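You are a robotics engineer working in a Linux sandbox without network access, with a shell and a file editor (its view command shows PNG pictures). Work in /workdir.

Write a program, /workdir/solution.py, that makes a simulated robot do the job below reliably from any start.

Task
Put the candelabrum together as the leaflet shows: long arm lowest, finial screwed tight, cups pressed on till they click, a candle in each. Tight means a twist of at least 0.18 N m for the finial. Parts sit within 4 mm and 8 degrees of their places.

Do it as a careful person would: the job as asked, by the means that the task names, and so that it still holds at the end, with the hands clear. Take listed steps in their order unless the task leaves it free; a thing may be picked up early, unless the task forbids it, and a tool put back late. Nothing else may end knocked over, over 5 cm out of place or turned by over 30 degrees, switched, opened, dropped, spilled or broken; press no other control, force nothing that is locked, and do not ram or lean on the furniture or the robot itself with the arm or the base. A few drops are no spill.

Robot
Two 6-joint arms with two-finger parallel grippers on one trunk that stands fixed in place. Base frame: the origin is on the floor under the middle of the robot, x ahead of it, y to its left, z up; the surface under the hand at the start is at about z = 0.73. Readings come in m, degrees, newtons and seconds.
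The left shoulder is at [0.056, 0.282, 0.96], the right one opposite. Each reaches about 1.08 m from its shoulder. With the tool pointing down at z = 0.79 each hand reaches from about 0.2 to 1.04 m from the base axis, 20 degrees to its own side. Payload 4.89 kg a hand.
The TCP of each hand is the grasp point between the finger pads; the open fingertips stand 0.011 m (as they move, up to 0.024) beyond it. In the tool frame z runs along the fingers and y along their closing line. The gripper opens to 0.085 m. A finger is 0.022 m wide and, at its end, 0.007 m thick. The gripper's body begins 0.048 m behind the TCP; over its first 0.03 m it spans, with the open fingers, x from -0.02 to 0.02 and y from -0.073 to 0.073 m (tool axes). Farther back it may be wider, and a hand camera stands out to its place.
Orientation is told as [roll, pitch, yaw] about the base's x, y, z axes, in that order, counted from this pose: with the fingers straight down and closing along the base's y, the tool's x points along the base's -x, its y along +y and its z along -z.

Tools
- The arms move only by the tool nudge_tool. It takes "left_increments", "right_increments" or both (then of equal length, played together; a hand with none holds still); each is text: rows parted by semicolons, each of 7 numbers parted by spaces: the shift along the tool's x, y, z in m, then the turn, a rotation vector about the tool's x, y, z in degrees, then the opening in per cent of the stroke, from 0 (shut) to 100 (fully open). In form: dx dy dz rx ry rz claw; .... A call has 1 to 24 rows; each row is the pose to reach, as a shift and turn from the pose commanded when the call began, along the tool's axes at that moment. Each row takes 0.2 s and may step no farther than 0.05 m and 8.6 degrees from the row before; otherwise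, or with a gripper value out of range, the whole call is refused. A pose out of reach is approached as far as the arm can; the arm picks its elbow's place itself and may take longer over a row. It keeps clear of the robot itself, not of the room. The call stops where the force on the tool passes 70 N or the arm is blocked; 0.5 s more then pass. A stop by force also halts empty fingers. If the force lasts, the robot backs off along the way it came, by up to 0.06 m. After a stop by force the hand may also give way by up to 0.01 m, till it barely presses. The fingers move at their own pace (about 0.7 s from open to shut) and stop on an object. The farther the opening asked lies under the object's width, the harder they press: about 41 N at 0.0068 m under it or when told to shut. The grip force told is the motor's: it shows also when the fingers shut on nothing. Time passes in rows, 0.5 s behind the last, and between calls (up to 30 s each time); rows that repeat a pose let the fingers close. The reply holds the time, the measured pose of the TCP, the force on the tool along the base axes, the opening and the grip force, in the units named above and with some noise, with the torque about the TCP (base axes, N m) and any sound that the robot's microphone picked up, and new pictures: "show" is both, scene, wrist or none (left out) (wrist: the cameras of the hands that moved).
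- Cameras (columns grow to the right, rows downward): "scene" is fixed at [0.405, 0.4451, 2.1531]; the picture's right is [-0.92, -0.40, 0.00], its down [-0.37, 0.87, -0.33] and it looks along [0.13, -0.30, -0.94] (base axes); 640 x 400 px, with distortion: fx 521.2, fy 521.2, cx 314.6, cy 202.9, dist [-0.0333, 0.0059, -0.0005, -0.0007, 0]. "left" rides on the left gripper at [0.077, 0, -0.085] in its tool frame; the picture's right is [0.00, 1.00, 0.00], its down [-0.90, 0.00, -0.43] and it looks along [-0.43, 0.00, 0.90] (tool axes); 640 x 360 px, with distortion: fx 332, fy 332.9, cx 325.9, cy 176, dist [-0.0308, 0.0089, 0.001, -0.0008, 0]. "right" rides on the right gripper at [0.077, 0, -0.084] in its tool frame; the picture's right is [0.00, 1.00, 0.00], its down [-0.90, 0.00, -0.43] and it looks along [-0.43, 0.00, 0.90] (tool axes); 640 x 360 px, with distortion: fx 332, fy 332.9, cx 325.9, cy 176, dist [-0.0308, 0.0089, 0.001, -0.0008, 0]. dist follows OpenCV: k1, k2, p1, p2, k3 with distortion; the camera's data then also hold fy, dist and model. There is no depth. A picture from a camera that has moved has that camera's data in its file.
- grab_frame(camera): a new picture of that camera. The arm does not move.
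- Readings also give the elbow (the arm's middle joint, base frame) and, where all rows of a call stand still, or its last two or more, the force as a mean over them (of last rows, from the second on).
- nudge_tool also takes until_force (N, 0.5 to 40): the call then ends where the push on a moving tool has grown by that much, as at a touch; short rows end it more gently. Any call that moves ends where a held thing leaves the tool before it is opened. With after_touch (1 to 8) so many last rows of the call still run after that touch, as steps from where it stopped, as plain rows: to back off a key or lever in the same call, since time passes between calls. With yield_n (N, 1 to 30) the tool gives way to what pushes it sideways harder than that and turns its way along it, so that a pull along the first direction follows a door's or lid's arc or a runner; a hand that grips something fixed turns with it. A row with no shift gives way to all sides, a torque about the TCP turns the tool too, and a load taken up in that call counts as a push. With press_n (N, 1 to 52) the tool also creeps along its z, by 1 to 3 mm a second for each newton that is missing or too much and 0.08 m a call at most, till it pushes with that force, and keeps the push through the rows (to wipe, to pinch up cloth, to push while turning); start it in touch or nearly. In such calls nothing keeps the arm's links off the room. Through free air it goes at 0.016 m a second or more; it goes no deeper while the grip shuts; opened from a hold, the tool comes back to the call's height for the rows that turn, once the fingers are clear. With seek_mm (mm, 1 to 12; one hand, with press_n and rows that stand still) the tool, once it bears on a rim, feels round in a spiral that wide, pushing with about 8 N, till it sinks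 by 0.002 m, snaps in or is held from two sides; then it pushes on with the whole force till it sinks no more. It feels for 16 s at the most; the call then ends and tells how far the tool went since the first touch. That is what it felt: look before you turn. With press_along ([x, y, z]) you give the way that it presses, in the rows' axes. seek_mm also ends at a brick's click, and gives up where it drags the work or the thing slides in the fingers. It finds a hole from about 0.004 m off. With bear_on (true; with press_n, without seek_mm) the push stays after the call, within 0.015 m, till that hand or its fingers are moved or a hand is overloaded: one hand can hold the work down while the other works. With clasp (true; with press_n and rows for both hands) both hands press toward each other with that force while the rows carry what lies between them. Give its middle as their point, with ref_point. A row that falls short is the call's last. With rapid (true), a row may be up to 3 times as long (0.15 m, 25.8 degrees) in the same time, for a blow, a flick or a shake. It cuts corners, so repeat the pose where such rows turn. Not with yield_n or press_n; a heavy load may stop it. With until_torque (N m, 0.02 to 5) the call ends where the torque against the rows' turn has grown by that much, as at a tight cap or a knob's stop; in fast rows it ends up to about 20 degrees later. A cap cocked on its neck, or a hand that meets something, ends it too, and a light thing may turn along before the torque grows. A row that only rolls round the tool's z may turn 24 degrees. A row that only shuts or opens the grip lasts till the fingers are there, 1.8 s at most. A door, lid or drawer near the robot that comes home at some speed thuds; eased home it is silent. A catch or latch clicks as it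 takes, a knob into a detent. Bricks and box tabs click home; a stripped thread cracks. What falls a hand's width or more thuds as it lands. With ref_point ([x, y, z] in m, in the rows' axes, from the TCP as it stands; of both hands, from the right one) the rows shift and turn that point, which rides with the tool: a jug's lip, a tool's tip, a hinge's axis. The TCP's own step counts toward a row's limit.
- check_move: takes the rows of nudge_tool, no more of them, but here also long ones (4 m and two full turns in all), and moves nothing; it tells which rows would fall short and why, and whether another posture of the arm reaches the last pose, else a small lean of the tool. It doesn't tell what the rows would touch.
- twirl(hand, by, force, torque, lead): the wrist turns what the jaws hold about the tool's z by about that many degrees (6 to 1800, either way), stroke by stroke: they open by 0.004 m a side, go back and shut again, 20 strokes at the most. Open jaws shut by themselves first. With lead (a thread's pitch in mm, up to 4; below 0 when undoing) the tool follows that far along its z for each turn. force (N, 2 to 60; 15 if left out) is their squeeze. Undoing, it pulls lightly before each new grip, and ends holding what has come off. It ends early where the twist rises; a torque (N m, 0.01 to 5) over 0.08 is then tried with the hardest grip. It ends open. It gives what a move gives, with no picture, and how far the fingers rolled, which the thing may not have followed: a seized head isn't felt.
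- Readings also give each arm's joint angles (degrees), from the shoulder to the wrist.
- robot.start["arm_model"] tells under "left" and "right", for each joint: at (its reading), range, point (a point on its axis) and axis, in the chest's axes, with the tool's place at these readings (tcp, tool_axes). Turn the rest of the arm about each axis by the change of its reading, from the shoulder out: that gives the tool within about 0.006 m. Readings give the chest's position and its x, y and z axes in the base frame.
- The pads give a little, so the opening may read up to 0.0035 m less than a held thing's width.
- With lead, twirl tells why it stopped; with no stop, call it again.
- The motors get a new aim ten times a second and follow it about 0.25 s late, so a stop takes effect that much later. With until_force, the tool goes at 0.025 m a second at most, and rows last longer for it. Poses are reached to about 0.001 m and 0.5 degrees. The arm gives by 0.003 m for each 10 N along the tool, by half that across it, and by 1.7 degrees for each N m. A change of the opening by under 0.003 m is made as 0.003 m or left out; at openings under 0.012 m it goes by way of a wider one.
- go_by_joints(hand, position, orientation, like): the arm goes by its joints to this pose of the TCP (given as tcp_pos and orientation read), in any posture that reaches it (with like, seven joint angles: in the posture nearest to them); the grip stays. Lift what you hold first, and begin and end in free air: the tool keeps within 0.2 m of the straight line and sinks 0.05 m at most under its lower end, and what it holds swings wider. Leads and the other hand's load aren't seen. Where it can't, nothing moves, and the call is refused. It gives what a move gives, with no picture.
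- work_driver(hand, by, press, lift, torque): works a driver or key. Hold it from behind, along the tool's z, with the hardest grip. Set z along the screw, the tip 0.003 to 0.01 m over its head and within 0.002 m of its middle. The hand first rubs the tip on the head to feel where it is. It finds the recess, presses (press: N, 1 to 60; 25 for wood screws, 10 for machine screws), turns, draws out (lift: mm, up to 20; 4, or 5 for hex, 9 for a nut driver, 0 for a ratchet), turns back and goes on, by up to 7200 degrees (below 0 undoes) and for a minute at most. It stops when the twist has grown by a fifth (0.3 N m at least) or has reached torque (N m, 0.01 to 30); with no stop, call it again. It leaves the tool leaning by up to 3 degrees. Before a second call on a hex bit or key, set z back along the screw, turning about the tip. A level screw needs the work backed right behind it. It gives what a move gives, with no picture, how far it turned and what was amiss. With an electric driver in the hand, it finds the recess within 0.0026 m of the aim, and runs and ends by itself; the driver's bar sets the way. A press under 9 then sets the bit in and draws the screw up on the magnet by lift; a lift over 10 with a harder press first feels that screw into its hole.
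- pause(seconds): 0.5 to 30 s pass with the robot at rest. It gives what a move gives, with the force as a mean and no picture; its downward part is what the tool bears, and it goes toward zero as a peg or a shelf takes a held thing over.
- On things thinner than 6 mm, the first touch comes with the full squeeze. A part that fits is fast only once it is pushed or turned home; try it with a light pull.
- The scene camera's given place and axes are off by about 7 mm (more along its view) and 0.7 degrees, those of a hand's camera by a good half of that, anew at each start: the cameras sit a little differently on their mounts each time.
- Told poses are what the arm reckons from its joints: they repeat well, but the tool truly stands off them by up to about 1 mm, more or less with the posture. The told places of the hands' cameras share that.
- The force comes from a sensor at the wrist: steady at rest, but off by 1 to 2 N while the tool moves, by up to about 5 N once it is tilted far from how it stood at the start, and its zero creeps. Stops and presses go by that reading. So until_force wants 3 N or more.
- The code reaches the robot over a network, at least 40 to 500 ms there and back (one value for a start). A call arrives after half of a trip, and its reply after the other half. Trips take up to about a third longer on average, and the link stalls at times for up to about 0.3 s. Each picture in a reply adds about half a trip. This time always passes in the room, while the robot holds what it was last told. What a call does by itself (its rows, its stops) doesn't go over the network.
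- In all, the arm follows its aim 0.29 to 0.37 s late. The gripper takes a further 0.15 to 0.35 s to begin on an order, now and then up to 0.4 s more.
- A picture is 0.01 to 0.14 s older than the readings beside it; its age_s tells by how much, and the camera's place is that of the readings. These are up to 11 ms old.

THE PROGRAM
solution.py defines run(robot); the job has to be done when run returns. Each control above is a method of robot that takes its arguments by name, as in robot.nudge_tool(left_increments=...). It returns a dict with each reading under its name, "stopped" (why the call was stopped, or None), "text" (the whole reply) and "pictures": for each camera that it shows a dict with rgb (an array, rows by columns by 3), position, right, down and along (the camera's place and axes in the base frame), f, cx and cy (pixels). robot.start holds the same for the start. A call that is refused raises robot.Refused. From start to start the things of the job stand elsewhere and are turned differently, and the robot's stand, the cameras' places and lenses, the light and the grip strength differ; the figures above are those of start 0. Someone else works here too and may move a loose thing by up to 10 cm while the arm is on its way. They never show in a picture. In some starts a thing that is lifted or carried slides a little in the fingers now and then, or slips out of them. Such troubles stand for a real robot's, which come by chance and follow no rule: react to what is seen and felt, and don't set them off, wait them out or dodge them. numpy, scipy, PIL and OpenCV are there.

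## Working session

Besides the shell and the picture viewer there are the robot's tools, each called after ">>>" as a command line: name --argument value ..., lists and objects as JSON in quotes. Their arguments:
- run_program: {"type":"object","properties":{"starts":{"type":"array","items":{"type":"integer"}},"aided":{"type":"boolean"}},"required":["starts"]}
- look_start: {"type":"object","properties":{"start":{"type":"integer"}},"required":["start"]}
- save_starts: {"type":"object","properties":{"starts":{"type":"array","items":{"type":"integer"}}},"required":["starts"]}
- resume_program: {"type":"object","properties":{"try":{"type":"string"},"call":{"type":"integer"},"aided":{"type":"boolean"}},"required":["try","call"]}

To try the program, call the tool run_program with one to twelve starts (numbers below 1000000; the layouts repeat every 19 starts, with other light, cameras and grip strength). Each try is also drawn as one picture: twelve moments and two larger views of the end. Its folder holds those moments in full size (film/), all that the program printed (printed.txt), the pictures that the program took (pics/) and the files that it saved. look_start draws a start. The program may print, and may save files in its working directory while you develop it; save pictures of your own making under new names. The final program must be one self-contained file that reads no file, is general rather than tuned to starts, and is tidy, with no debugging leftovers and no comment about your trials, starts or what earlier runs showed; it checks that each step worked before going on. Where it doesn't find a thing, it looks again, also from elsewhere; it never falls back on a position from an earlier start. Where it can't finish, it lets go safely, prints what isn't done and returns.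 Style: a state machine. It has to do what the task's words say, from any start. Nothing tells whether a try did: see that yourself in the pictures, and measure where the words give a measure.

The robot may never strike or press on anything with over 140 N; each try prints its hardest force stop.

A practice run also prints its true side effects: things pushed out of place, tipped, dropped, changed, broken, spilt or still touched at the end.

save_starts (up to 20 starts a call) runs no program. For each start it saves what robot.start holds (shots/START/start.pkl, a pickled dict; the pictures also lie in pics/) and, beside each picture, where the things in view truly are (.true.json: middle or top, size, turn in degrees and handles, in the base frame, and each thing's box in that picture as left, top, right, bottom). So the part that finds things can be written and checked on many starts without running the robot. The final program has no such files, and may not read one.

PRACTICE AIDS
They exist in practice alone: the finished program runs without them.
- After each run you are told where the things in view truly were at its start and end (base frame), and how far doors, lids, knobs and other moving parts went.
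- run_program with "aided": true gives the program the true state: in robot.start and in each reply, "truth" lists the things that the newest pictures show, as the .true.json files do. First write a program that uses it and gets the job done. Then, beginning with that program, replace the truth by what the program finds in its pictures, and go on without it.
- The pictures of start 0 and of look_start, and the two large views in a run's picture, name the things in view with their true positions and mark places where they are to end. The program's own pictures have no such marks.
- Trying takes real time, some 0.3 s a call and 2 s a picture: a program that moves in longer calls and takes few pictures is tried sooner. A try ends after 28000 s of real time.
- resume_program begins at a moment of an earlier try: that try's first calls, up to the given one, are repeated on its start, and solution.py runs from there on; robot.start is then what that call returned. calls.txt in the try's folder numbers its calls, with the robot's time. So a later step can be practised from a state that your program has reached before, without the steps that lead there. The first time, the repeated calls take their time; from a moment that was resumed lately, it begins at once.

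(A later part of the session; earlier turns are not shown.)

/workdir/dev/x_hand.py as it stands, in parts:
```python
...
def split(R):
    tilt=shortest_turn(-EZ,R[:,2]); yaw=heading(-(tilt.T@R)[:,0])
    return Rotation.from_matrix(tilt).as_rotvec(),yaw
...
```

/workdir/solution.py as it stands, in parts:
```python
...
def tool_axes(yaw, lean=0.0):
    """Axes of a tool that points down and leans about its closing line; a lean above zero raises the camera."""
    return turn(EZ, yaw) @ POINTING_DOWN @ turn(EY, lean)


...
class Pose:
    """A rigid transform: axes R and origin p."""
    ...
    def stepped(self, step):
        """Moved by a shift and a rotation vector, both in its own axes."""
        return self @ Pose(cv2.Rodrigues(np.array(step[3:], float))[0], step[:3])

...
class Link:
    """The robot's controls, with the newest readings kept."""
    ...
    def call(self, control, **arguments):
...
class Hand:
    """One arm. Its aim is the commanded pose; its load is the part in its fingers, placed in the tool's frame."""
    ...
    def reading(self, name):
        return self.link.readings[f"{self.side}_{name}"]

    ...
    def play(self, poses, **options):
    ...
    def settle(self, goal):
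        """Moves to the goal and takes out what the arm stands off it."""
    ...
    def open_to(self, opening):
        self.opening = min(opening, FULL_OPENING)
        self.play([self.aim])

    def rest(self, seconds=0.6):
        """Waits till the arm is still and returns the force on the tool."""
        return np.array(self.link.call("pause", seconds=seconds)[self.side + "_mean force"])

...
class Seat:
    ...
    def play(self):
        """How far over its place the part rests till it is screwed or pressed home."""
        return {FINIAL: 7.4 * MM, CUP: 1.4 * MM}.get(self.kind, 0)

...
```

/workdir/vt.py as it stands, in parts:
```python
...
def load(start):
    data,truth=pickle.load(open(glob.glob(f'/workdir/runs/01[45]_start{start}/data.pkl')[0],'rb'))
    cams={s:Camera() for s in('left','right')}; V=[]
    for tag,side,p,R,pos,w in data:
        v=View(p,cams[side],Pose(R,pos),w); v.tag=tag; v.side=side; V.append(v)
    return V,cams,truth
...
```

```bash
cd /workdir && sed -n '352,375p;1225,1240p' runs/016_start112/calls.txt | cut -c1-260; cat runs/016_start112/printed.txt | head -20; cut -c1-200 runs/016_start100/log.txt | sed -n '1,60p'
```

```text
352 629.1 s nudge_tool
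353 631.1 s nudge_tool
354 683.8 s twirl
355 685.0 s nudge_tool
356 686.4 s pause
357 740.3 s twirl
358 741.5 s nudge_tool
359 742.9 s pause
360 797.4 s twirl
361 798.6 s nudge_tool
362 800.0 s pause
363 813.4 s twirl
364 814.8 s nudge_tool
365 816.2 s pause
366 817.5 s pause
367 818.8 s pause
368 820.2 s pause
369 821.9 s nudge_tool
370 823.2 s pause
371 824.4 s nudge_tool
372 825.7 s pause
373 826.9 s nudge_tool
374 828.3 s pause
375 829.6 s nudge_tool
1225 2154.2 s nudge_tool
1226 2155.4 s nudge_tool
1227 2156.9 s pause
1228 2158.7 s nudge_tool
1229 2160.8 s nudge_tool
1230 2162.5 s nudge_tool
1231 2163.9 s pause
1232 2164.3 s grab_frame
1233 2166.3 s nudge_tool
1234 2167.8 s nudge_tool
1235 2169.0 s nudge_tool
1236 2170.6 s nudge_tool
1237 2173.1 s nudge_tool
1238 2174.7 s nudge_tool
1239 2177.9 s nudge_tool
1240 2179.1 s nudge_tool
Trouble in the step 'screw the finial tight': the finial does not come tight.
Trouble in the step 'bring it over its goal': the drip pan slipped out of the left hand.
Trouble in the step 'decide on the next step': no drip pan can be got at.
Trouble in the step 'decide on the next step': no drip pan can be got at.
Trouble in the step 'decide on the next step': no drip pan can be got at.
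Trouble in the step 'decide on the next step': no drip pan can be got at.
Trouble in the step 'decide on the next step': no drip pan can be got at.
Trouble in the step 'decide on the next step': no drip pan can be got at.
Trouble in the step 'decide on the next step': no drip pan can be got at.
Trouble in the step 'decide on the next step': no drip pan can be got at.
Trouble in the step 'decide on the next step': no drip pan can be got at.
Trouble in the step 'decide on the next step': no drip pan can be got at.
Trouble in the step 'decide on the next step': no drip pan can be got at.
Trouble in the step 'decide on the next step': no drip pan can be got at.
Trouble in the step 'decide on the next step': no drip pan can be got at.
Trouble in the step 'decide on the next step': no drip pan can be got at.
Trouble in the step 'decide on the next step': no drip pan can be got at.
Trouble in the step 'decide on the next step': no drip pan can be got at.
Trouble in the step 'decide on the next step': no drip pan can be got at.
Trouble in the step 'decide on the next step': no drip pan can be got at.
SURVEY #0 t=0 cpu=1
   found [('cup', 0.87, 90), ('drip pan', 0.81, 2), ('drip pan', 0.81, 0), ('cup', 0.8, 91), ('drip pan', 0.79, 4), ('drip pan', 0.79, 1), ('cup', 0.78, 75), ('cup', 0.75, 89), ('long arm', 0.68, 4), 
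PLAN long arm tilt 4 left cost 8.8 [902.5 115.9 763.4] yaw -76 lean -9 -> seat [755.3 -59.8 799.6]
APPROACH #145 t=188 cpu=29
   v39 seen long arm 0.86 [904.6 111.0 752.3] tilt 2 err [-0.4 -0.0 -1.7] tilt 2/3 yaw -0.1 -> err [-0.4 -0.0 -1.7] tilt 2/3 yaw -0.1
CARRY #169 t=249 cpu=32
   v40 load 0.89 moved [0.0 -0.1 -0.4] 0.4 deg err [-0.4 -0.3 -1.3] tilt 3/3 yaw -0.2
INSERT #173 t=255 cpu=33
   v41 load 0.90 moved [0.2 -0.0 0.0] 0.2 deg err [0.2 -0.5 -1.2] tilt 1/1 yaw 0.3
   v41 follow 0.66 moved [-0.0 0.1 -0.6] err [-0.7 0.3 -1.0] tilt 0/0 yaw -0.5
   v42 load 0.88 moved [-0.2 -0.1 -0.2] 0.3 deg err [0.6 -0.6 -2.0] tilt 0/0 yaw 0.2
   v42 follow 0.70 moved [0.1 -0.0 0.0] err [-0.7 0.2 -1.0] tilt 0/0 yaw -0.5
   touch above goal 5.2 lat [-0.1 -0.3] [0.6, -0.7, -1.3]
   v43 follow 0.75 moved [-0.1 -0.1 0.1] err [-0.8 0.1 -0.9] tilt 0/0 yaw -0.3  yaw -0.3
   shows long arm on 0.83 err [-0.8 0.1 -0.9] tilt 0/0 yaw -0.3
PLAN short arm tilt 1 left cost 4.6 [774.3 178.2 763.0] yaw 70 lean 0 -> seat [755.2 -59.9 813.1]
APPROACH #192 t=280 cpu=34
   v45 seen short arm 0.71 [774.6 178.3 766.1] tilt 1 err [-0.4 0.3 0.1] tilt 1/0 yaw 0.0 -> err [-0.4 0.3 0.1] tilt 1/0 yaw 0.0
PLAN short arm tilt 1 left cost 4.6 [774.6 178.3 763.4] yaw 70 lean 1 -> seat [755.2 -59.9 813.1]
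APPROACH #200 t=291 cpu=38
   v47 seen short arm 0.70 [774.7 178.3 765.5] tilt 0 err [-0.3 0.3 -0.5] tilt 0/0 yaw 0.0 -> err [-0.3 0.3 -0.5] tilt 0/0 yaw 0.0
PLAN short arm tilt 0 left cost 4.6 [774.7 178.2 762.8] yaw 70 lean 0 -> seat [755.2 -59.9 813.1]
APPROACH #206 t=300 cpu=42
   v49 seen short arm 0.70 [774.8 178.3 765.7] tilt 1 err [-0.2 0.3 -0.3] tilt 1/0 yaw 0.0 -> err [-0.2 0.3 -0.3] tilt 1/0 yaw 0.0
PLAN short arm tilt 1 left cost 4.6 [774.7 178.2 762.9] yaw 70 lean 0 -> seat [755.2 -59.9 813.1]
APPROACH #212 t=308 cpu=45
   v51 seen short arm 0.71 [774.7 178.3 765.8] tilt 1 err [-0.3 0.3 -0.2] tilt 1/0 yaw 0.1 -> err [-0.3 0.3 -0.2] tilt 1/0 yaw 0.1
PLAN short arm tilt 1 left cost 4.6 [774.7 178.3 763.1] yaw 70 lean 1 -> seat [755.2 -59.9 813.1]
APPROACH #218 t=317 cpu=49
   v53 seen short arm 0.71 [774.7 178.4 765.9] tilt 1 err [-0.3 0.4 -0.1] tilt 1/0 yaw 0.0 -> err [-0.3 0.4 -0.1] tilt 1/0 yaw 0.0
CARRY #232 t=341 cpu=52
   v54 load 0.88 moved [-0.4 0.1 0.2] 0.1 deg err [-0.2 0.7 -1.0] tilt 1/0 yaw 0.0
INSERT #236 t=346 cpu=53
   v55 load 0.90 moved [0.1 0.0 0.0] 0.1 deg err [-0.4 -0.1 -0.4] tilt 0/1 yaw -0.5
   v55 follow 0.75 moved [0.2 0.1 0.2] err [-0.6 0.2 -0.7] tilt 0/0 yaw -0.3  yaw -0.3
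   v56 load 0.88 moved [-0.1 -0.2 0.0] 0.1 deg err [-0.1 0.5 -0.9] tilt 0/1 yaw 0.0
   v56 follow 0.77 moved [-0.0 -0.1 -0.0] err [-0.6 0.1 -0.7] tilt 0/0 yaw -0.3  yaw -0.3
   touch above goal 5.4 lat [0.1 0.1] [0.1, -0.4, -1.4]
   v57 follow 0.76 moved [-0.1 0.3 0.0] err [-0.7 0.5 -0.7] tilt 0/0 yaw -0.2  yaw -0.3  yaw -0.2
   shows short arm on 0.85 err [-0.7 0.5 -0.7] tilt 0/0 yaw -0.2
PLAN cup tilt 91 right cost 28.0 [696.9 -257.5 767.4] yaw 75 lean -24 -> ('[660.0 -180.0 729.6]', None)
APPROACH #256 t=371 cpu=63
   v59 seen cup 0.75 [701.9 -240.9 752.3] tilt 90 err [-0.1 0.1 0.3] tilt 90/90 -> err [-0.1 0.1 0.3] tilt 90/90
CARRY #279 t=418 cpu=65
   v60 load 0.58 moved [-0.1 -0.1 -0.5] 0.4 deg err [0.3 -0.2 -0.1] tilt 90/90
SET_DOWN #284 t=428 cpu=65
   v61 load 0.90 moved [0.3 -0.1 -0.5] 0.1 deg err [-0.2 -0.3 1.0] tilt 8/8
   touch above goal 9.0 lat [-0.1 0.6] [-2.3, 1.8, 1.6]
PLAN finial tilt 85 right cost 15.7 [709.2 -292.8 763.9] yaw 3 lean 48 -> ('[660.0 -600.0 729.6]', None)
APPROACH #295 t=442 cpu=66
   v63 seen finial 0.78 [701.2 -292.4 751.4] tilt 89 err [0.2 0.6 0.4] tilt 89/90 -> err [0.2 0.6 0.4] tilt 89/90
CARRY #318 t=474 cpu=67
   v64 load 0.73 moved [0.1 -0.1 0.0] 0.1 deg err [-0.3 -0.1 0.7] tilt 89/90
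SET_DOWN #323 t=482 cpu=68
   v65 load 0.90 moved [-0.0 0.2 -0.1] 0.1 deg err [-0.3 0.6 0.6] tilt 0/2
   touch above goal 8.7 lat [0.3 -0.5] [0.6, -0.9, 0.4]
PLAN finial tilt 0 right cost 1.4 [660.4 -600.6 757.2] yaw -30 lean 0 -> seat [755.3 -59.5 827.3]
APPROACH #333 t=496 cpu=68
   v67 seen finial 0.67 [660.4 -600.9 750.1] tilt 0 err [0.3 0.2 0.2] tilt 1/0 -> err [0.4 0.1 0.1] tilt 0/0
CARRY #356 t=525 cpu=69
```

```bash
cd /workdir && cat dev/base.py dev/e10.py dev/e8.py; ls runs/013_start3 runs/012_start3 runs/011_start3; grep -h -i -A3 "twirl" runs/00*_start3/printed.txt | cut -c1-250 | head -40
```

```text
import math, pickle
import numpy as np, cv2
from scipy.spatial.transform import Rotation as Rot
R0 = np.diag([-1.0, 1.0, -1.0])
def rpy(r,p,y): return Rot.from_euler('xyz',[r,p,y],degrees=True).as_matrix()@R0
def unit(v):
    v=np.asarray(v,float); return v/np.linalg.norm(v)
def frame(z,x):
    z=unit(z); x=np.asarray(x,float); x=unit(x-z*(x@z)); return np.column_stack([x,np.cross(z,x),z])
class Bot:
    def __init__(s,robot):
        s.r=robot; s.last=robot.start; s.n=0
        s.grip={h:min(100,robot.start[h+'_grip_width']/0.085*100) for h in('left','right')}
        s.log=[]
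    def pose(s,h): return np.array(s.last[h+'_tcp_pos']),rpy(*s.last[h+'_orientation'])
    def call(s,name,**k):
        o=getattr(s.r,name)(**k)
        if 'clock' in o: s.last={**s.last,**o}
        return o
    def move(s,h,p=None,R=None,g=None,step=0.045,rstep=8.0,show='none',hold=1,**k):
        p0,Ra=s.pose(h)
        p=p0 if p is None else np.asarray(p,float); R=Ra if R is None else R
        if g is not None: s.grip[h]=g
        d=Ra.T@(p-p0); rv=Rot.from_matrix(Ra.T@R).as_rotvec(degrees=True)
        n=max(1,int(math.ceil(max(np.linalg.norm(d)/step,np.linalg.norm(rv)/rstep))))
        m=min(n,24-hold)
        rows=[np.r_[d*i/n,rv*i/n,s.grip[h]] for i in range(1,m+1)]
        if m==n: rows+=[rows[-1]]*hold
        o=s.call('nudge_tool',**{h+'_increments':';'.join(' '.join('%.5f'%v for v in r) for r in rows)},show=show if m==n else 'none',**k)
        if m<n and not o['stopped']: return s.move(h,p,R,g,step,rstep,show,hold,**k)
        if o['stopped']: print('stopped',o['stopped'])
        return o
    def snap(s,cam,tag=''):
        o=s.r.grab_frame(camera=cam); p=o['pictures'][cam]
        pickle.dump((p,o.get('truth'),{k:v for k,v in s.last.items() if k not in('pictures','truth')}),open(f'snap_{tag}.pkl','wb'))
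        cv2.imwrite(f'snap_{tag}.png',p['rgb'][...,::-1]); return o
    def look(s,h,target,along,dist,xdir,tag):
        """camera looks at target along 'along'; xdir = side of the tool's x"""
        Rc=frame(along,xdir)
        a=math.atan2(0.43,0.9)
        R=Rc@Rot.from_rotvec([0,a,0]).as_matrix()
        cam=np.asarray(target)-unit(along)*dist
        p=cam-R@np.array([0.077,0,-0.085])
        o=s.move(h,p,R)
        print(tag,p.round(3),s.pose(h)[0],s.last[h+'_orientation'],s.last[h+'_joint angles'])
        return s.snap(h,tag)
def things(o,name): return [t for t in o['truth'] if t['name']==name] if isinstance(o['truth'],list) else [t for t in o['truth']['things'] if t['name']==name]
import pickle
def run(robot):
    link=Link(robot); H={s:Hand(link,s) for s in('left','right')}
    data=[]; T={}
    def shot(h,tag):
        h.rest(); o=link.call('grab_frame',camera=h.side); p=o['pictures'][h.side]
        data.append((tag,h.side,p,h.pose.R,h.pose.p,h.width))
        for t in o['truth']: T[t['name'],tuple(t['centre'])]=t
    def go(h,P):
        s=h.go(P)
        e=h.aim.step_to(h.pose)
        if s or norm(e[:3])>0.003: print('off',h.side,P.p,s,e)
    park=lambda h:Pose(tool_axes(0),[0.42,h.sign*0.55,1.08])
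    for h in H.values(): go(h,Pose(tool_axes(0),[*h.aim.p[:2],1.06])); go(h,park(h))
    for side in('right','left'):
        h=H[side]
        for i,y in enumerate((0.5,0.28,0.06)):
            for x in (0.44,0.61,0.78)[::(-1)**i]:
                go(h,Pose(tool_axes(0),[x,h.sign*y,1.04])); shot(h,'survey')
        f=[t for t in T.values() if t['name']=='candelabrum foot'][0]; c=np.array([*f['centre'][:2],0.73+0.05])
        b=h.bearing(c)
        for yaw,lean,u,v,d in ((0,0,0,-.15,.21),(0,0,.5,-.15,.25),(0,0,-.5,-.15,.25),(0,25,0,0,.26),(-80,0,.35,-.1,.23),(-80,20,-.35,-.1,.24),(-150,0,0,-.1,.22),(80,0,-.35,-.1,.23),(80,20,.35,-.1,.24),(150,0,0,-.1,.22)):
            R=tool_axes(b+yaw,lean,b+180); C=Pose(R)@CAMERA_IN_TOOL
            P=Pose(R,c-d*unit(C.R@[u,v,1])-C.p)
            if h.reaches(P) and P.p[2]>0.885: go(h,P); shot(h,'cal')
            else: print('skip',side,yaw,lean,u,P.p,h.posture(P))
        go(h,Pose(tool_axes(0),[c[0]-0.1,c[1],1.0])); go(h,park(h))
    pickle.dump((data,list(T.values())),open('data.pkl','wb'))
def run(robot):
    L,R=H(robot,'left'),H(robot,'right')
    F=np.array([0.650,-0.061,0.73]); yaw=76
    peg=F+toward(yaw+180)*.105+EZ*.1061
    R.call('pause',seconds=0.5); R.opening=0.0
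    R.aim=R.pose.shifted(-EZ*0.008)
    for i in range(5):
        R.by([0,0,0.0025],hold=3); o=R.call('pause',seconds=0.5); print(i,R.pose.p*1000,R.get('orientation'),o['right_mean force'],R.get('wrist_torque'))
    R.grip(0.046); R.by([0,0,0.06]); o=R.snap('cupon'); truth(o,'candle cup');truth(o,'candelabrum foot'); R.by([0,0,0.1])
    c=np.array([0.485,-0.42,0.738])
    G=Pose(tool_axes(0),c+EZ*(0.055+tip(.0204)))
    R.go(G.shifted(EZ*.2),0.04); R.go(G.shifted(EZ*.07)); R.snap('candle_above'); R.fine(G); R.grip(0.017); R.show('candle')
    for i in range(3):
        R.by([0,0,0.008],hold=3); o=R.call('pause',seconds=0.5); print(i,R.pose.p*1000,R.get('orientation'),o['right_mean force'],R.get('wrist_torque'))
    R.by([0,0,0.16]); R.snap('candleheld')
    T=Pose(tool_axes(yaw-90),peg+EZ*(0.036+0.055+tip(.0204)))
    R.go(T.shifted(EZ*.03)); R.fine(T.shifted(EZ*.005)); R.snap('candleover')
    R.go(T.shifted(-EZ*.03),step=0.003,until_force=4); R.show('touch'); print('dz',R.pose.p[2]-T.p[2])
    for i in range(5):
        R.by([0,0,-0.001],hold=3); o=R.call('pause',seconds=0.5); print(i,'dz %.1f'%((R.pose.p[2]-T.p[2])*1000),R.pose.p*1000,R.get('orientation'),o['right_mean force'],R.get('wrist_torque'))
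    R.by([0,0,0.005]); R.grip(0.04); R.by([0,0,0.08]); o=R.snap('candleon'); truth(o,'dinner candle')
    R.go(Pose(tool_axes(0),[0.5,-0.1,1.1]),0.085); R.snap('all')
runs/011_start3:
calls.txt
film.png
printed.txt
snap_cupheld.pkl
snap_cupheld.png
snap_cupover.pkl
snap_cupover.png
snap_pressed.pkl
snap_pressed.png
solution.py

runs/012_start3:
calls.txt
film.png
printed.txt
snap_all.pkl
snap_all.png
snap_candle_above.pkl
snap_candle_above.png
snap_candleheld.pkl
snap_candleheld.png
snap_candleon.pkl
snap_candleon.png
snap_candleover.pkl
snap_candleover.png
snap_cupon.pkl
snap_cupon.png
solution.py

runs/013_start3:
calls.txt
film.png
printed.txt
solution.py
   >> twirl ['fingers rolled: 720.0', 'strokes: 6']
tw t 259.0 [649.5 -60.  859.4] [-0.4, 0.8, 0.1] F [-0.8, 0.3, 0.8] T [-0.05, -0.11, 0.0] w 0.042 0.1 j [20.3, 35.4, 0.0, 85.8, 120.4, 90.1, 20.1]
{'stopped': None, 'clock': 259.0, 'fingers rolled': 720.0, 'strokes': 6}
   truth finial [0.65, -0.061, 0.853] 90.0 0
--
   >> twirl ['fingers rolled: 720.0', 'strokes: 6']
tw t 315.1 [649.9 -60.  856.6] [-0.9, 1.1, 0.7] F [-0.8, 0.5, 0.6] T [-0.09, -0.11, 0.0] w 0.042 0.0 j [20.4, 35.9, 0.0, 85.3, 119.9, 90.5, 19.7]
{'stopped': None, 'clock': 315.1, 'fingers rolled': 720.0, 'strokes': 6}
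   truth finial [0.65, -0.061, 0.851] 90.0 0
--
   >> twirl ['fingers rolled: 720.0', 'strokes: 6']
tw t 369.6 [650.1 -59.5 853.1] [-1.7, 1.7, 0.7] F [-1.0, 0.3, 0.9] T [-0.07, -0.14, 0.0] w 0.042 0.0 j [20.6, 36.5, 0.0, 84.6, 119.0, 91.0, 19.9]
{'stopped': None, 'clock': 369.6, 'fingers rolled': 720.0, 'strokes': 6}
   truth finial [0.65, -0.061, 0.848] 90.0 0
--
   >> twirl ['fingers rolled: 21.0', 'strokes: 2', 'stopped: the twist at the wrist rose to the torque asked for']
tw t 385.7 [650.2 -59.7 852.8] [-1.5, 0.7, -23.8] F [-1.4, 0.1, 0.5] T [-0.05, -0.2, 0.0] w 0.042 0.1 j [20.4, 36.3, 0.0, 85.2, 119.9, 90.6, 44.2]
{'stopped': 'the twist at the wrist rose to the torque asked for', 'clock': 385.7, 'fingers rolled': 21.0, 'strokes': 2}
   truth finial [0.65, -0.061, 0.848] 83.0 0
```

```bash
cd /workdir && cat dev/e4.py dev/e5.py; for r in 006 007 008 009; do echo == $r; cut -c1-220 runs/${r}_start3/printed.txt | tail -32; done
```

```text
def run(robot):
    L,R=H(robot,'left'),H(robot,'right')
    F=np.array([0.6502,-0.0602,0.73])
    R.go(Pose(tool_axes(0),[0.6,-0.45,1.05]))
    for name,c,yaw,z in (('long arm',[0.6403,0.1945,0.738],-105,0.070),('short arm',[0.565,0.195,0.738],-15,0.084)):
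        c=np.array(c); up=EZ*(tip(0.031)+0.002)
        L.go(Pose(tool_axes(-91),c+up+EZ*0.1),0.048)
        L.fine(Pose(tool_axes(-91),c+up)); L.snap(name[0]+'pre'); L.grip(0.02); L.show('gripped')
        L.by([0,0,0.17]); L.call('pause',seconds=1); L.show('lifted'); print(L.get('mean force')); L.snap(name[0]+'held')
        L.go(Pose(tool_axes(yaw),F+up+EZ*0.18))
        L.fine(Pose(tool_axes(yaw),F+up+EZ*0.115)); L.show('over'); L.snap(name[0]+'over')
        L.go(Pose(tool_axes(yaw),F+up+EZ*(z-0.004)),step=0.005,until_force=6); L.show('down')
        L.grip(0.048); o=L.snap(name[0]+'done'); truth(o,name); truth(o,'candelabrum foot')
        L.by([0,0,0.12])
    L.go(Pose(tool_axes(-90,35,90),[0.6,0.0,0.97]),0.085); L.snap('both')
    # the right gripper as seen by the left camera
    L.go(Pose(tool_axes(-90,60,90),[0.55,0.0,1.1]))
    R.go(Pose(tool_axes(0),[0.55,-0.22,0.97]),0.036); L.snap('g0')
    R.go(Pose(tool_axes(90),[0.55,-0.22,0.97])); L.snap('g90')
    R.go(Pose(tool_axes(-90),[0.55,-0.22,0.97])); L.snap('g-90')
    L.go(Pose(tool_axes(0),[0.55,0.3,1.1]))
def run(robot):
    L,R=H(robot,'left'),H(robot,'right')
    for i in range(4):
        o=R.call('twirl',hand='right',by=720,lead=1.5,torque=0.25); R.show('tw'); print({k:v for k,v in o.items() if not k.startswith(('left','right','chest','text','pict','truth'))})
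        q=R.snap(f'tw{i}'); truth(q,'finial'); truth(q,'candelabrum foot')
        if 'tight' in o['text'] or o['stopped']: break
== 006
   >> nudge_tool None ["left joints allow a turn about the tool's z of: [100.0, -250.0]"]
   >> nudge_tool None ["left joints allow a turn about the tool's z of: [90.0, -250.0]"]
   >> nudge_tool None ["left joints allow a turn about the tool's z of: [90.0, -250.0]"]
   >> nudge_tool None ["left joints allow a turn about the tool's z of: [90.0, -250.0]"]
   >> nudge_tool None ["left joints allow a turn about the tool's z of: [90.0, -250.0]"]
   >> nudge_tool None ["left joints allow a turn about the tool's z of: [90.0, -250.0]"]
   >> nudge_tool None ["left joints allow a turn about the tool's z of: [90.0, -250.0]"]
  grip 0.02 -> 0.032 44.1
gripped t 56.1 [564.6 194.2 763.7] [0.0, 0.0, -91.4] F [0.1, 0.0, 0.4] T [0.0, 0.0, -0.02] w 0.032 44.1 j [10.1, 30.1, 0.0, 115.2, 145.2, 90.0, -81.3]
   >> nudge_tool None ["left joints allow a turn about the tool's z of: [90.0, -250.0]"]
lifted t 59.4 [564.6 194.5 933.9] [0.0, 0.0, -91.4] F [-0.1, -0.5, -2.5] T [0.07, -0.01, -0.01] w 0.032 43.8 j [10.0, 13.3, 0.0, 107.0, 120.2, 90.0, -81.3]
[-0.21, -0.21, -2.73]
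   >> nudge_tool None ["left joints allow a turn about the tool's z of: [190.0, -160.0]"]
   >> nudge_tool None ["left joints allow a turn about the tool's z of: [190.0, -160.0]"]
   >> nudge_tool None ["left joints allow a turn about the tool's z of: [190.0, -160.0]"]
   >> nudge_tool None ["left joints allow a turn about the tool's z of: [190.0, -160.0]"]
   >> nudge_tool None ["left joints allow a turn about the tool's z of: [190.0, -160.0]"]
over t 72.1 [651.  -60.1 870.3] [-0.1, 0.2, -15.1] F [0.0, 0.1, -2.6] T [-0.01, -0.01, -0.01] w 0.032 44.2 j [28.9, 43.2, 0.0, 70.5, 113.5, 89.8, 13.8]
   >> nudge_tool stopped in row 8 (left hand): the force on the tool changed by as much as was asked; the commanded pose now lies on the row's line, as far along as the tool got ["left joints allow a turn about the tool'
down t 76.2 [650.8 -60.4 839.6] [-0.1, 0.0, -15.0] F [0.5, -0.2, -1.3] T [-0.01, -0.05, 0.0] w 0.032 43.7 j [29.0, 45.0, 0.0, 72.2, 117.2, 89.9, 13.9]
   >> nudge_tool None ["left joints allow a turn about the tool's z of: [190.0, -160.0]"]
  grip 0.048 -> 0.0485 0.1
   truth short arm [0.65, -0.06, 0.842] -15.0 0
   truth candelabrum foot [0.65, -0.061, 0.785] -105.0 0
   >> nudge_tool None ["left joints allow a turn about the tool's z of: [190.0, -160.0]"]
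   >> nudge_tool None ["left joints allow a turn about the tool's z of: [100.0, -240.0]"]
   >> nudge_tool None ["left joints allow a turn about the tool's z of: [100.0, -240.0]"]
   >> nudge_tool None ["right joints allow a turn about the tool's z of: [160.0, -180.0]"]
   >> nudge_tool None ["right joints allow a turn about the tool's z of: [250.0, -90.0]"]
   >> nudge_tool None ["right joints allow a turn about the tool's z of: [100.0, -250.0]"]
   >> nudge_tool None ["right joints allow a turn about the tool's z of: [70.0, -270.0]"]
   >> nudge_tool None ["left joints allow a turn about the tool's z of: [170.0, -170.0]"]
== 007
  fine [ 0.789  0.386 -0.108] [-0.2  0.1  0. ]
  grip 0.015 -> 0.0275 43.7
   >> nudge_tool ["stopped in row 7 (right hand): the force on the tool changed by as much as was asked; the commanded pose now lies on the row's line, as far along as the tool got"]
laid t 131.8 [ 569.3 -559.8  758.4] [0.1, -0.1, -90.1] F [-0.5, -1.1, 0.1] T [0.13, -0.09, 0.01] w 0.0275 43.5 j [-30.0, 28.6, 0.0, 119.5, 148.3, 90.0, 60.1]
  grip 0.04 -> 0.0396 0.1
   truth finial [0.569, -0.572, 0.743] 0.0 90
== 008
grasp [ 0.569 -0.576  0.758] (array([0.559, 0.   , 0.   ]), 90.00000000000001)
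  fine [-0.56  -0.2    1.284] [ 0.  -0.3  0. ]
  grip 0.015 -> 0.0281 43.5
g t 152.2 [ 569.1 -575.6  758.4] [0.0, -31.8, 90.0] F [-0.4, 1.7, 0.5] T [-0.23, 0.01, -0.01] w 0.0281 43.5 j [-42.4, 33.7, 0.0, 108.8, 119.9, 67.1, -137.0]
above t 162.2 [ 569.7 -575.5  914.6] [-0.2, 58.2, -90.1] F [0.5, 4.2, -2.5] T [-0.1, 0.11, 0.06] w 0.0281 44.2 j [-47.7, 30.3, 0.0, 91.8, 72.0, 55.2, 25.7]
   >> nudge_tool ["stopped in row 7 (right hand): the force on the tool changed by as much as was asked; the commanded pose now lies on the row's line, as far along as the tool got"]
set t 167.2 [ 569.8 -574.7  755.3] [-0.3, 58.3, -90.1] F [0.9, 4.2, 0.9] T [-0.18, 0.17, 0.09] w 0.0281 43.3 j [-47.6, 44.6, 0.0, 96.2, 90.5, 55.1, 25.6]
dz 0.0011481361193603767
  grip 0.041 -> 0.0411 0.0
   truth finial [0.569, -0.561, 0.75] 180.0 0
  grip 0.015 -> 0.0281 43.6
  fine [-0.6    0.2    2.092] [ 0.1 -0.2 -0.1]
  fine [-0.5    0.3    1.192] [ 0.1 -0.2 -0.1]
   >> nudge_tool ["stopped in row 7 (right hand): the force on the tool changed by as much as was asked; the commanded pose now lies on the row's line, as far along as the tool got"]
on stud t 203.8 [650.  -60.  862.1] [-0.1, 0.4, -0.4] F [-0.5, -0.3, 0.7] T [0.03, 0.02, 0.01] w 0.0281 43.6 j [20.2, 35.1, 0.0, 86.1, 120.8, 89.9, 20.6]
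bottom at [ -0.2     0.2   105.408]
   truth finial [0.65, -0.061, 0.856] 89.0 0
== 009
   >> twirl ['fingers rolled: 720.0', 'strokes: 6']
tw t 259.0 [649.5 -60.  859.4] [-0.4, 0.8, 0.1] F [-0.8, 0.3, 0.8] T [-0.05, -0.11, 0.0] w 0.042 0.1 j [20.3, 35.4, 0.0, 85.8, 120.4, 90.1, 20.1]
{'stopped': None, 'clock': 259.0, 'fingers rolled': 720.0, 'strokes': 6}
   truth finial [0.65, -0.061, 0.853] 90.0 0
   truth candelabrum foot [0.65, -0.061, 0.785] -105.0 0
   >> twirl ['fingers rolled: 720.0', 'strokes: 6']
tw t 315.1 [649.9 -60.  856.6] [-0.9, 1.1, 0.7] F [-0.8, 0.5, 0.6] T [-0.09, -0.11, 0.0] w 0.042 0.0 j [20.4, 35.9, 0.0, 85.3, 119.9, 90.5, 19.7]
{'stopped': None, 'clock': 315.1, 'fingers rolled': 720.0, 'strokes': 6}
   truth finial [0.65, -0.061, 0.851] 90.0 0
   truth candelabrum foot [0.65, -0.061, 0.785] -105.0 0
   >> twirl ['fingers rolled: 720.0', 'strokes: 6']
tw t 369.6 [650.1 -59.5 853.1] [-1.7, 1.7, 0.7] F [-1.0, 0.3, 0.9] T [-0.07, -0.14, 0.0] w 0.042 0.0 j [20.6, 36.5, 0.0, 84.6, 119.0, 91.0, 19.9]
{'stopped': None, 'clock': 369.6, 'fingers rolled': 720.0, 'strokes': 6}
   truth finial [0.65, -0.061, 0.848] 90.0 0
   truth candelabrum foot [0.65, -0.061, 0.785] -105.0 0
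   >> twirl ['fingers rolled: 21.0', 'strokes: 2', 'stopped: the twist at the wrist rose to the torque asked for']
tw t 385.7 [650.2 -59.7 852.8] [-1.5, 0.7, -23.8] F [-1.4, 0.1, 0.5] T [-0.05, -0.2, 0.0] w 0.042 0.1 j [20.4, 36.3, 0.0, 85.2, 119.9, 90.6, 44.2]
{'stopped': 'the twist at the wrist rose to the torque asked for', 'clock': 385.7, 'fingers rolled': 21.0, 'strokes': 2}
   truth finial [0.65, -0.061, 0.848] 83.0 0
   truth candelabrum foot [0.65, -0.061, 0.785] -105.0 0
```

```bash
cd /workdir && cat build.sh && cat runs/009_start3/calls.txt | tail -14 && cat > dev/e11.py <<'EOF'

def run(robot):
    link=Link(robot); h=Hand(link,'right'); h.opening=h.width
    def truth(tag):
        o=link.call('grab_frame',camera='right')
        print(tag,[(t['name'],t['yaw'],t['centre'][2]) for t in o['truth'] if t['name'] in('finial','candelabrum foot','short arm')],'tool yaw %.1f'%h.reading('orientation')[2])
    def tq(n=2):
        out=[]
        for _ in range(n): h.rest(0.5); out.append(h.reading('wrist_torque')[2])
        return out
    def roll(step,n,limit):
        t0=link.readings['clock']; y0=h.reading('orientation')[2]
        r=h.play([h.aim.stepped([0,0,0,0,0,math.radians(step*(k+1))]) for k in range(n)],until_torque=limit)
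        print(' roll',step,n,limit,'->','STOP' if r['stopped'] else 'free','turned %.1f'%(h.reading('orientation')[2]-y0),'torque',h.reading('wrist_torque')[2],tq(3),[l for l in r['text'].split('\n') if 'heard' in l])
    start=Pose(tool_axes(0),[0.650,-0.060,0.8528])
    h.settle(start); truth('start'); print(tq(5))
    def regrip():
        h.open_to(0.042); h.settle(start); h.open_to(0); print(' gripped',h.width,tq(2))
    for step,n,limit in((1,24,0.1),(1,24,0.15),(1,24,0.2),(2,24,0.2),(0.5,24,0.2),(1,24,0.25),(1,24,0.3)):
        regrip(); roll(step,n,limit); truth('after')
    for limit in(0.1,0.15,0.2,0.25,0.3):
        regrip(); roll(-1,24,limit); truth('undo')
    h.open_to(0.042); h.settle(start)
    r=link.call('twirl',hand='right',by=720,lead=1.25,torque=0.28); h.aim,h.opening=h.pose,h.width; print(r['stopped'],r['fingers rolled']); truth('twirl')
    for limit in(0.1,0.15,0.2,0.25,0.3):
        regrip(); roll(-1,24,limit); truth('undo')
EOF
cat dev/p[1-5]_*.py dev/e11.py > solution.py
```

```text
#!/bin/bash
cd /workdir; if [ "$1" = final ]; then cat dev/p[1-7]_*.py > solution.py; else cat dev/p[1-7]_*.py dev/dbg.py > solution.py; fi; python3 -m py_compile solution.py && wc -l solution.py
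137 205.2 s pause
138 205.3 s grab_frame
139 259.0 s twirl
140 260.4 s pause
141 260.5 s grab_frame
142 315.1 s twirl
143 316.4 s pause
144 316.6 s grab_frame
145 369.6 s twirl
146 370.9 s pause
147 371.1 s grab_frame
148 385.7 s twirl
149 387.0 s pause
150 387.1 s grab_frame
```

>>> resume_program --try "009_start3" --call 150 --aided true

```text
start 3: the program ran to its end; ended at 640 s after 214 calls; force stops 0; side effects: finial is still touched; picture: runs/017_start3/film.png
truly, at the start (base frame, m): candelabrum foot middle [0.65, -0.061, 0.785], turned -105.0 degrees; long arm middle [0.64, 0.194, 0.761], turned -91.0 degrees; short arm middle [0.565, 0.195, 0.766], turned -91.0 degrees; drip pan middle [0.482, 0.295, 0.751], turned -91.0 degrees; dinner candle middle [0.485, -0.42, 0.788], turned -90.0 degrees; drip pan middle [0.481, 0.229, 0.751], turned -91.0 degrees; dinner candle middle [0.542, -0.42, 0.788], turned -90.0 degrees; drip pan middle [0.48, 0.163, 0.751], turned -91.0 degrees; dinner candle middle [0.599, -0.42, 0.788], turned -90.0 degrees; drip pan middle [0.479, 0.097, 0.751], turned -91.0 degrees; dinner candle middle [0.656, -0.42, 0.788], turned -90.0 degrees; finial middle [0.577, -0.35, 0.751], turned -43.0 degrees; candle cup middle [0.465, -0.295, 0.752], turned 178.0 degrees; candle cup middle [0.501, -0.244, 0.752], turned 9.0 degrees; candle cup middle [0.745, -0.228, 0.744], turned -7.0 degrees; candle cup middle [0.792, -0.321, 0.744], turned -119.0 degrees
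truly, at the end (base frame, m): candelabrum foot middle [0.65, -0.061, 0.785], turned -105.0 degrees; long arm middle [0.65, -0.061, 0.823], turned -105.0 degrees; short arm middle [0.65, -0.061, 0.842], turned -15.0 degrees; drip pan middle [0.482, 0.295, 0.751], turned -91.0 degrees; drip pan middle [0.481, 0.229, 0.751], turned -91.0 degrees; drip pan middle [0.48, 0.163, 0.751], turned -91.0 degrees; drip pan middle [0.479, 0.097, 0.751], turned -91.0 degrees; dinner candle middle [0.656, -0.42, 0.788], turned -90.0 degrees; finial middle [0.65, -0.061, 0.848], turned 71.0 degrees; candle cup middle [0.465, -0.295, 0.752], turned 178.0 degrees; candle cup middle [0.501, -0.244, 0.752], turned 9.0 degrees; candle cup middle [0.745, -0.228, 0.744], turned -7.0 degrees; candle cup middle [0.792, -0.321, 0.744], turned -119.0 degrees; leaflet middle [0.926, -0.032, 0.863], turned -84.0 degrees; red parts board middle [0.565, 0.195, 0.741], turned -91.0 degrees; red parts board middle [0.57, -0.345, 0.746], turned -90.0 degrees
848)] tool yaw 0.3
 gripped 0.0269 [0.07, 0.12]
 roll 1 24 0.3 -> STOP turned -0.5 torque -0.1 [-0.06, -0.05, 0.02] []
after [('candelabrum foot', -105.0, 0.785), ('short arm', -15.0, 0.842), ('finial', 74.0, 0.848)] tool yaw 0.4
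 gripped 0.0269 [-0.01, 0.07]
 roll -1 24 0.1 -> STOP turned 0.6 torque 0.21 [0.26, 0.19, 0.16] []
undo [('candelabrum foot', -105.0, 0.785), ('short arm', -15.0, 0.842), ('finial', 74.0, 0.848)] tool yaw 1.0
 gripped 0.0269 [0.06, 0.07]
 roll -1 24 0.15 -> STOP turned 1.1 torque 0.19 [0.18, 0.17, 0.13] []
undo [('candelabrum foot', -105.0, 0.785), ('short arm', -15.0, 0.842), ('finial', 74.0, 0.848)] tool yaw 1.0
 gripped 0.0269 [0.11, 0.03]
 roll -1 24 0.2 -> STOP turned 1.4 torque 0.27 [0.21, 0.16, 0.14] []
undo [('candelabrum foot', -105.0, 0.785), ('short arm', -15.0, 0.842), ('finial', 74.0, 0.848)] tool yaw 1.3
 gripped 0.0269 [0.08, 0.05]
 roll -1 24 0.25 -> STOP turned 1.5 torque 0.38 [0.25, 0.12, 0.11] []
undo [('candelabrum foot', -105.0, 0.785), ('short arm', -15.0, 0.842), ('finial', 74.0, 0.848)] tool yaw 1.3
 gripped 0.0269 [0.03, 0.14]
 roll -1 24 0.3 -> STOP turned 1.9 torque 0.33 [0.31, 0.14, 0.07] []
undo [('candelabrum foot', -105.0, 0.785), ('short arm', -15.0, 0.842), ('finial', 74.0, 0.848)] tool yaw 1.4
the twist at the wrist rose to the torque asked for 0.0
twirl [('candelabrum foot', -105.0, 0.785), ('short arm', -15.0, 0.842), ('finial', 69.0, 0.848)] tool yaw -1.8
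 gripped 0.0269 [-0.2, -0.06]
 roll -1 24 0.1 -> STOP turned 0.4 torque 0.11 [0.09, -0.12, -0.12] []
undo [('candelabrum foot', -105.0, 0.785), ('short arm', -15.0, 0.842), ('finial', 70.0, 0.848)] tool yaw -0.4
 gripped 0.0269 [-0.13, -0.17]
 roll -1 24 0.15 -> STOP turned 0.0 torque -0.02 [-0.03, 0.07, -0.03] []
undo [('candelabrum foot', -105.0, 0.785), ('short arm', -15.0, 0.842), ('finial', 70.0, 0.848)] tool yaw -0.6
 gripped 0.0269 [-0.11, -0.07]
 roll -1 24 0.2 -> STOP turned 0.6 torque 0.18 [0.06, 0.05, -0.04] []
undo [('candelabrum foot', -105.0, 0.785), ('short arm', -15.0, 0.842), ('finial', 71.0, 0.848)] tool yaw -0.2
 gripped 0.0264 [0.04, 0.03]
 roll -1 24 0.25 -> STOP turned 0.7 torque 0.21 [0.09, 0.08, -0.11] []
undo [('candelabrum foot', -105.0, 0.785), ('short arm', -15.0, 0.842), ('finial', 71.0, 0.848)] tool yaw -0.4
 gripped 0.0264 [-0.02, -0.15]
 roll -1 24 0.3 -> STOP turned 0.7 torque 0.2 [0.21, 0.12, 0.0] []
undo [('candelabrum foot', -105.0, 0.785), ('short arm', -15.0, 0.842), ('finial', 71.0, 0.848)] tool yaw -0.2
```

```bash
cd /workdir && head -24 runs/017_start3/printed.txt | cut -c1-200
```

```text
start [('candelabrum foot', -105.0, 0.785), ('short arm', -15.0, 0.842), ('finial', 83.0, 0.848)] tool yaw -0.1
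[0.0, -0.01, -0.01, -0.01, 0.0]
 gripped 0.0275 [0.05, 0.04]
 roll 1 24 0.1 -> STOP turned -0.5 torque -0.19 [-0.16, -0.09, -0.07] []
after [('candelabrum foot', -105.0, 0.785), ('short arm', -15.0, 0.842), ('finial', 82.0, 0.848)] tool yaw -0.2
 gripped 0.0275 [0.03, 0.06]
 roll 1 24 0.15 -> STOP turned -1.2 torque -0.16 [-0.16, -0.02, 0.01] []
after [('candelabrum foot', -105.0, 0.785), ('short arm', -15.0, 0.842), ('finial', 81.0, 0.848)] tool yaw -0.5
 gripped 0.0275 [0.03, 0.06]
 roll 1 24 0.2 -> STOP turned -0.7 torque -0.12 [-0.1, -0.08, 0.05] []
after [('candelabrum foot', -105.0, 0.785), ('short arm', -15.0, 0.842), ('finial', 80.0, 0.848)] tool yaw -0.2
 gripped 0.0272 [0.03, 0.09]
 roll 2 24 0.2 -> STOP turned -1.1 torque -0.06 [-0.01, 0.01, 0.11] []
after [('candelabrum foot', -105.0, 0.785), ('short arm', -15.0, 0.842), ('finial', 77.0, 0.848)] tool yaw -0.4
 gripped 0.0272 [0.14, 0.08]
 roll 0.5 24 0.2 -> STOP turned -0.1 torque 0.0 [0.03, 0.04, 0.15] []
after [('candelabrum foot', -105.0, 0.785), ('short arm', -15.0, 0.842), ('finial', 76.0, 0.848)] tool yaw 0.5
 gripped 0.0272 [0.06, 0.2]
 roll 1 24 0.25 -> STOP turned -0.2 torque 0.0 [0.05, 0.08, 0.17] []
after [('candelabrum foot', -105.0, 0.785), ('short arm', -15.0, 0.842), ('finial', 75.0, 0.848)] tool yaw 0.3
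 gripped 0.0269 [0.07, 0.12]
 roll 1 24 0.3 -> STOP turned -0.5 torque -0.1 [-0.06, -0.05, 0.02] []
after [('candelabrum foot', -105.0, 0.785), ('short arm', -15.0, 0.842), ('finial', 74.0, 0.848)] tool yaw 0.4
 gripped 0.0269 [-0.01, 0.07]
```

```bash
cd /workdir && cat > dev/e12.py <<'EOF'

def run(robot):
    link=Link(robot); h=Hand(link,'right'); h.opening=h.width
    def truth():
        o=link.call('grab_frame',camera='right'); T={t['name']:t for t in o['truth']}
        return 'fin %.0f foot %.0f tool %.1f'%(T['finial']['yaw'],T['candelabrum foot']['yaw'],h.reading('orientation')[2])
    start=Pose(tool_axes(0),[0.650,-0.060,0.8528])
    h.settle(start); h.open_to(0); out=open('log.txt','w')
    for k in range(40):
        r=h.play([h.aim.stepped([0,0,0,0,0,math.radians(1.5)])]); q=[h.reading('wrist_torque')[2]]; heard=[l for l in r['text'].split('\n') if 'heard' in l]
        for _ in range(2): h.rest(0.5); q.append(h.reading('wrist_torque')[2])
        print(k,q,truth() if k%2 else '',heard,file=out,flush=True)
        if heard: break
EOF
cat dev/p[1-5]_*.py dev/e12.py > solution.py
```

```text
(no output)
```

>>> resume_program --try "009_start3" --call 150 --aided true

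```text
start 3: the program ran to its end; ended at 530 s after 143 calls; force stops 0; side effects: finial is still touched; picture: runs/018_start3/film.png
truly, at the start (base frame, m): candelabrum foot middle [0.65, -0.061, 0.785], turned -105.0 degrees; long arm middle [0.64, 0.194, 0.761], turned -91.0 degrees; short arm middle [0.565, 0.195, 0.766], turned -91.0 degrees; drip pan middle [0.482, 0.295, 0.751], turned -91.0 degrees; dinner candle middle [0.485, -0.42, 0.788], turned -90.0 degrees; drip pan middle [0.481, 0.229, 0.751], turned -91.0 degrees; dinner candle middle [0.542, -0.42, 0.788], turned -90.0 degrees; drip pan middle [0.48, 0.163, 0.751], turned -91.0 degrees; dinner candle middle [0.599, -0.42, 0.788], turned -90.0 degrees; drip pan middle [0.479, 0.097, 0.751], turned -91.0 degrees; dinner candle middle [0.656, -0.42, 0.788], turned -90.0 degrees; finial middle [0.577, -0.35, 0.751], turned -43.0 degrees; candle cup middle [0.465, -0.295, 0.752], turned 178.0 degrees; candle cup middle [0.501, -0.244, 0.752], turned 9.0 degrees; candle cup middle [0.745, -0.228, 0.744], turned -7.0 degrees; candle cup middle [0.792, -0.321, 0.744], turned -119.0 degrees
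truly, at the end (base frame, m): candelabrum foot middle [0.651, -0.061, 0.785], turned -108.0 degrees; long arm middle [0.651, -0.061, 0.823], turned -108.0 degrees; short arm middle [0.651, -0.06, 0.842], turned -18.0 degrees; drip pan middle [0.482, 0.295, 0.751], turned -91.0 degrees; drip pan middle [0.481, 0.229, 0.751], turned -91.0 degrees; drip pan middle [0.48, 0.163, 0.751], turned -91.0 degrees; drip pan middle [0.479, 0.097, 0.751], turned -91.0 degrees; dinner candle middle [0.656, -0.42, 0.788], turned -90.0 degrees; finial middle [0.651, -0.061, 0.848], turned 64.0 degrees; candle cup middle [0.465, -0.295, 0.752], turned 178.0 degrees; candle cup middle [0.501, -0.244, 0.752], turned 9.0 degrees; candle cup middle [0.745, -0.228, 0.744], turned -7.0 degrees; leaflet middle [0.926, -0.032, 0.863], turned -84.0 degrees; red parts board middle [0.565, 0.195, 0.741], turned -91.0 degrees; red parts board middle [0.57, -0.345, 0.746], turned -90.0 degrees; yellow napkin middle [0.687, 0.542, 0.753], its own corners [[0.674, 0.552, 0.737], [0.723, 0.477, 0.735], [0.692, 0.506, 0.776], [0.7, 0.594, 0.735]], 15% lying open
```

```bash
cd /workdir && cat runs/018_start3/log.txt
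```

```text
0 [0.22, 0.13, 0.17]  []
1 [0.27, 0.17, 0.15] fin 80 foot -105 tool -2.8 []
2 [0.31, 0.24, 0.13]  []
3 [0.35, 0.21, 0.19] fin 77 foot -105 tool -5.8 []
4 [0.4, 0.24, 0.1]  []
5 [0.41, 0.32, 0.13] fin 75 foot -105 tool -8.7 []
6 [0.44, 0.31, 0.24]  []
7 [0.44, 0.35, 0.25] fin 74 foot -105 tool -11.7 []
8 [0.41, 0.23, 0.26]  []
9 [0.39, 0.25, 0.12] fin 74 foot -105 tool -14.6 []
10 [0.33, 0.28, 0.11]  []
11 [0.31, 0.19, 0.1] fin 73 foot -105 tool -17.8 []
12 [0.28, 0.17, 0.13]  []
13 [0.25, 0.14, 0.16] fin 73 foot -105 tool -20.7 []
14 [0.23, 0.06, 0.04]  []
15 [0.19, 0.05, -0.08] fin 73 foot -105 tool -23.9 []
16 [0.14, 0.07, -0.05]  []
17 [0.1, -0.05, -0.06] fin 73 foot -105 tool -27.0 []
18 [0.07, -0.09, -0.08]  []
19 [-0.01, -0.22, -0.11] fin 73 foot -105 tool -30.4 []
20 [0.01, -0.02, -0.14]  []
21 [-0.03, -0.15, -0.15] fin 73 foot -105 tool -33.1 []
22 [0.27, 0.14, 0.1]  []
23 [0.39, 0.19, 0.11] fin 73 foot -105 tool -35.7 []
24 [0.52, 0.44, 0.26]  []
25 [0.56, 0.33, 0.28] fin 72 foot -105 tool -38.6 []
26 [0.54, 0.36, 0.28]  []
27 [0.6, 0.45, 0.31] fin 69 foot -105 tool -41.6 []
28 [0.59, 0.41, 0.35]  []
29 [0.5, 0.37, 0.34] fin 68 foot -106 tool -44.5 []
30 [0.61, 0.44, 0.35]  []
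31 [0.57, 0.4, 0.29] fin 67 foot -106 tool -47.5 []
32 [0.37, 0.24, 0.24]  []
33 [0.35, 0.26, 0.21] fin 65 foot -107 tool -50.8 []
34 [0.49, 0.33, 0.23]  []
35 [0.5, 0.33, 0.2] fin 64 foot -108 tool -53.7 []
36 [0.48, 0.4, 0.3]  []
37 [0.45, 0.23, 0.19] fin 64 foot -108 tool -56.7 []
38 [0.4, 0.37, 0.11]  []
39 [0.38, 0.24, 0.17] fin 64 foot -108 tool -59.6 []
```

```bash
cd /workdir && python3 - <<'EOF'
import json,glob,collections
D=collections.defaultdict(set)
for f in glob.glob('shots/*/pics/*.true.json'):
    s=int(f.split('/')[1]); j=json.load(open(f)); T=j if isinstance(j,list) else j['things']
    for t in T:
        if t['name'] not in ('candelabrum foot','long arm','short arm','drip pan','dinner candle','finial','candle cup','leaflet','red parts board'):
            D[s].add((t['name'],tuple(t.get('centre',())),tuple(t.get('size',()))))
for s in sorted(D): print(s,D[s])
print(len(glob.glob('shots/*')))
EOF
```

```text
19
```

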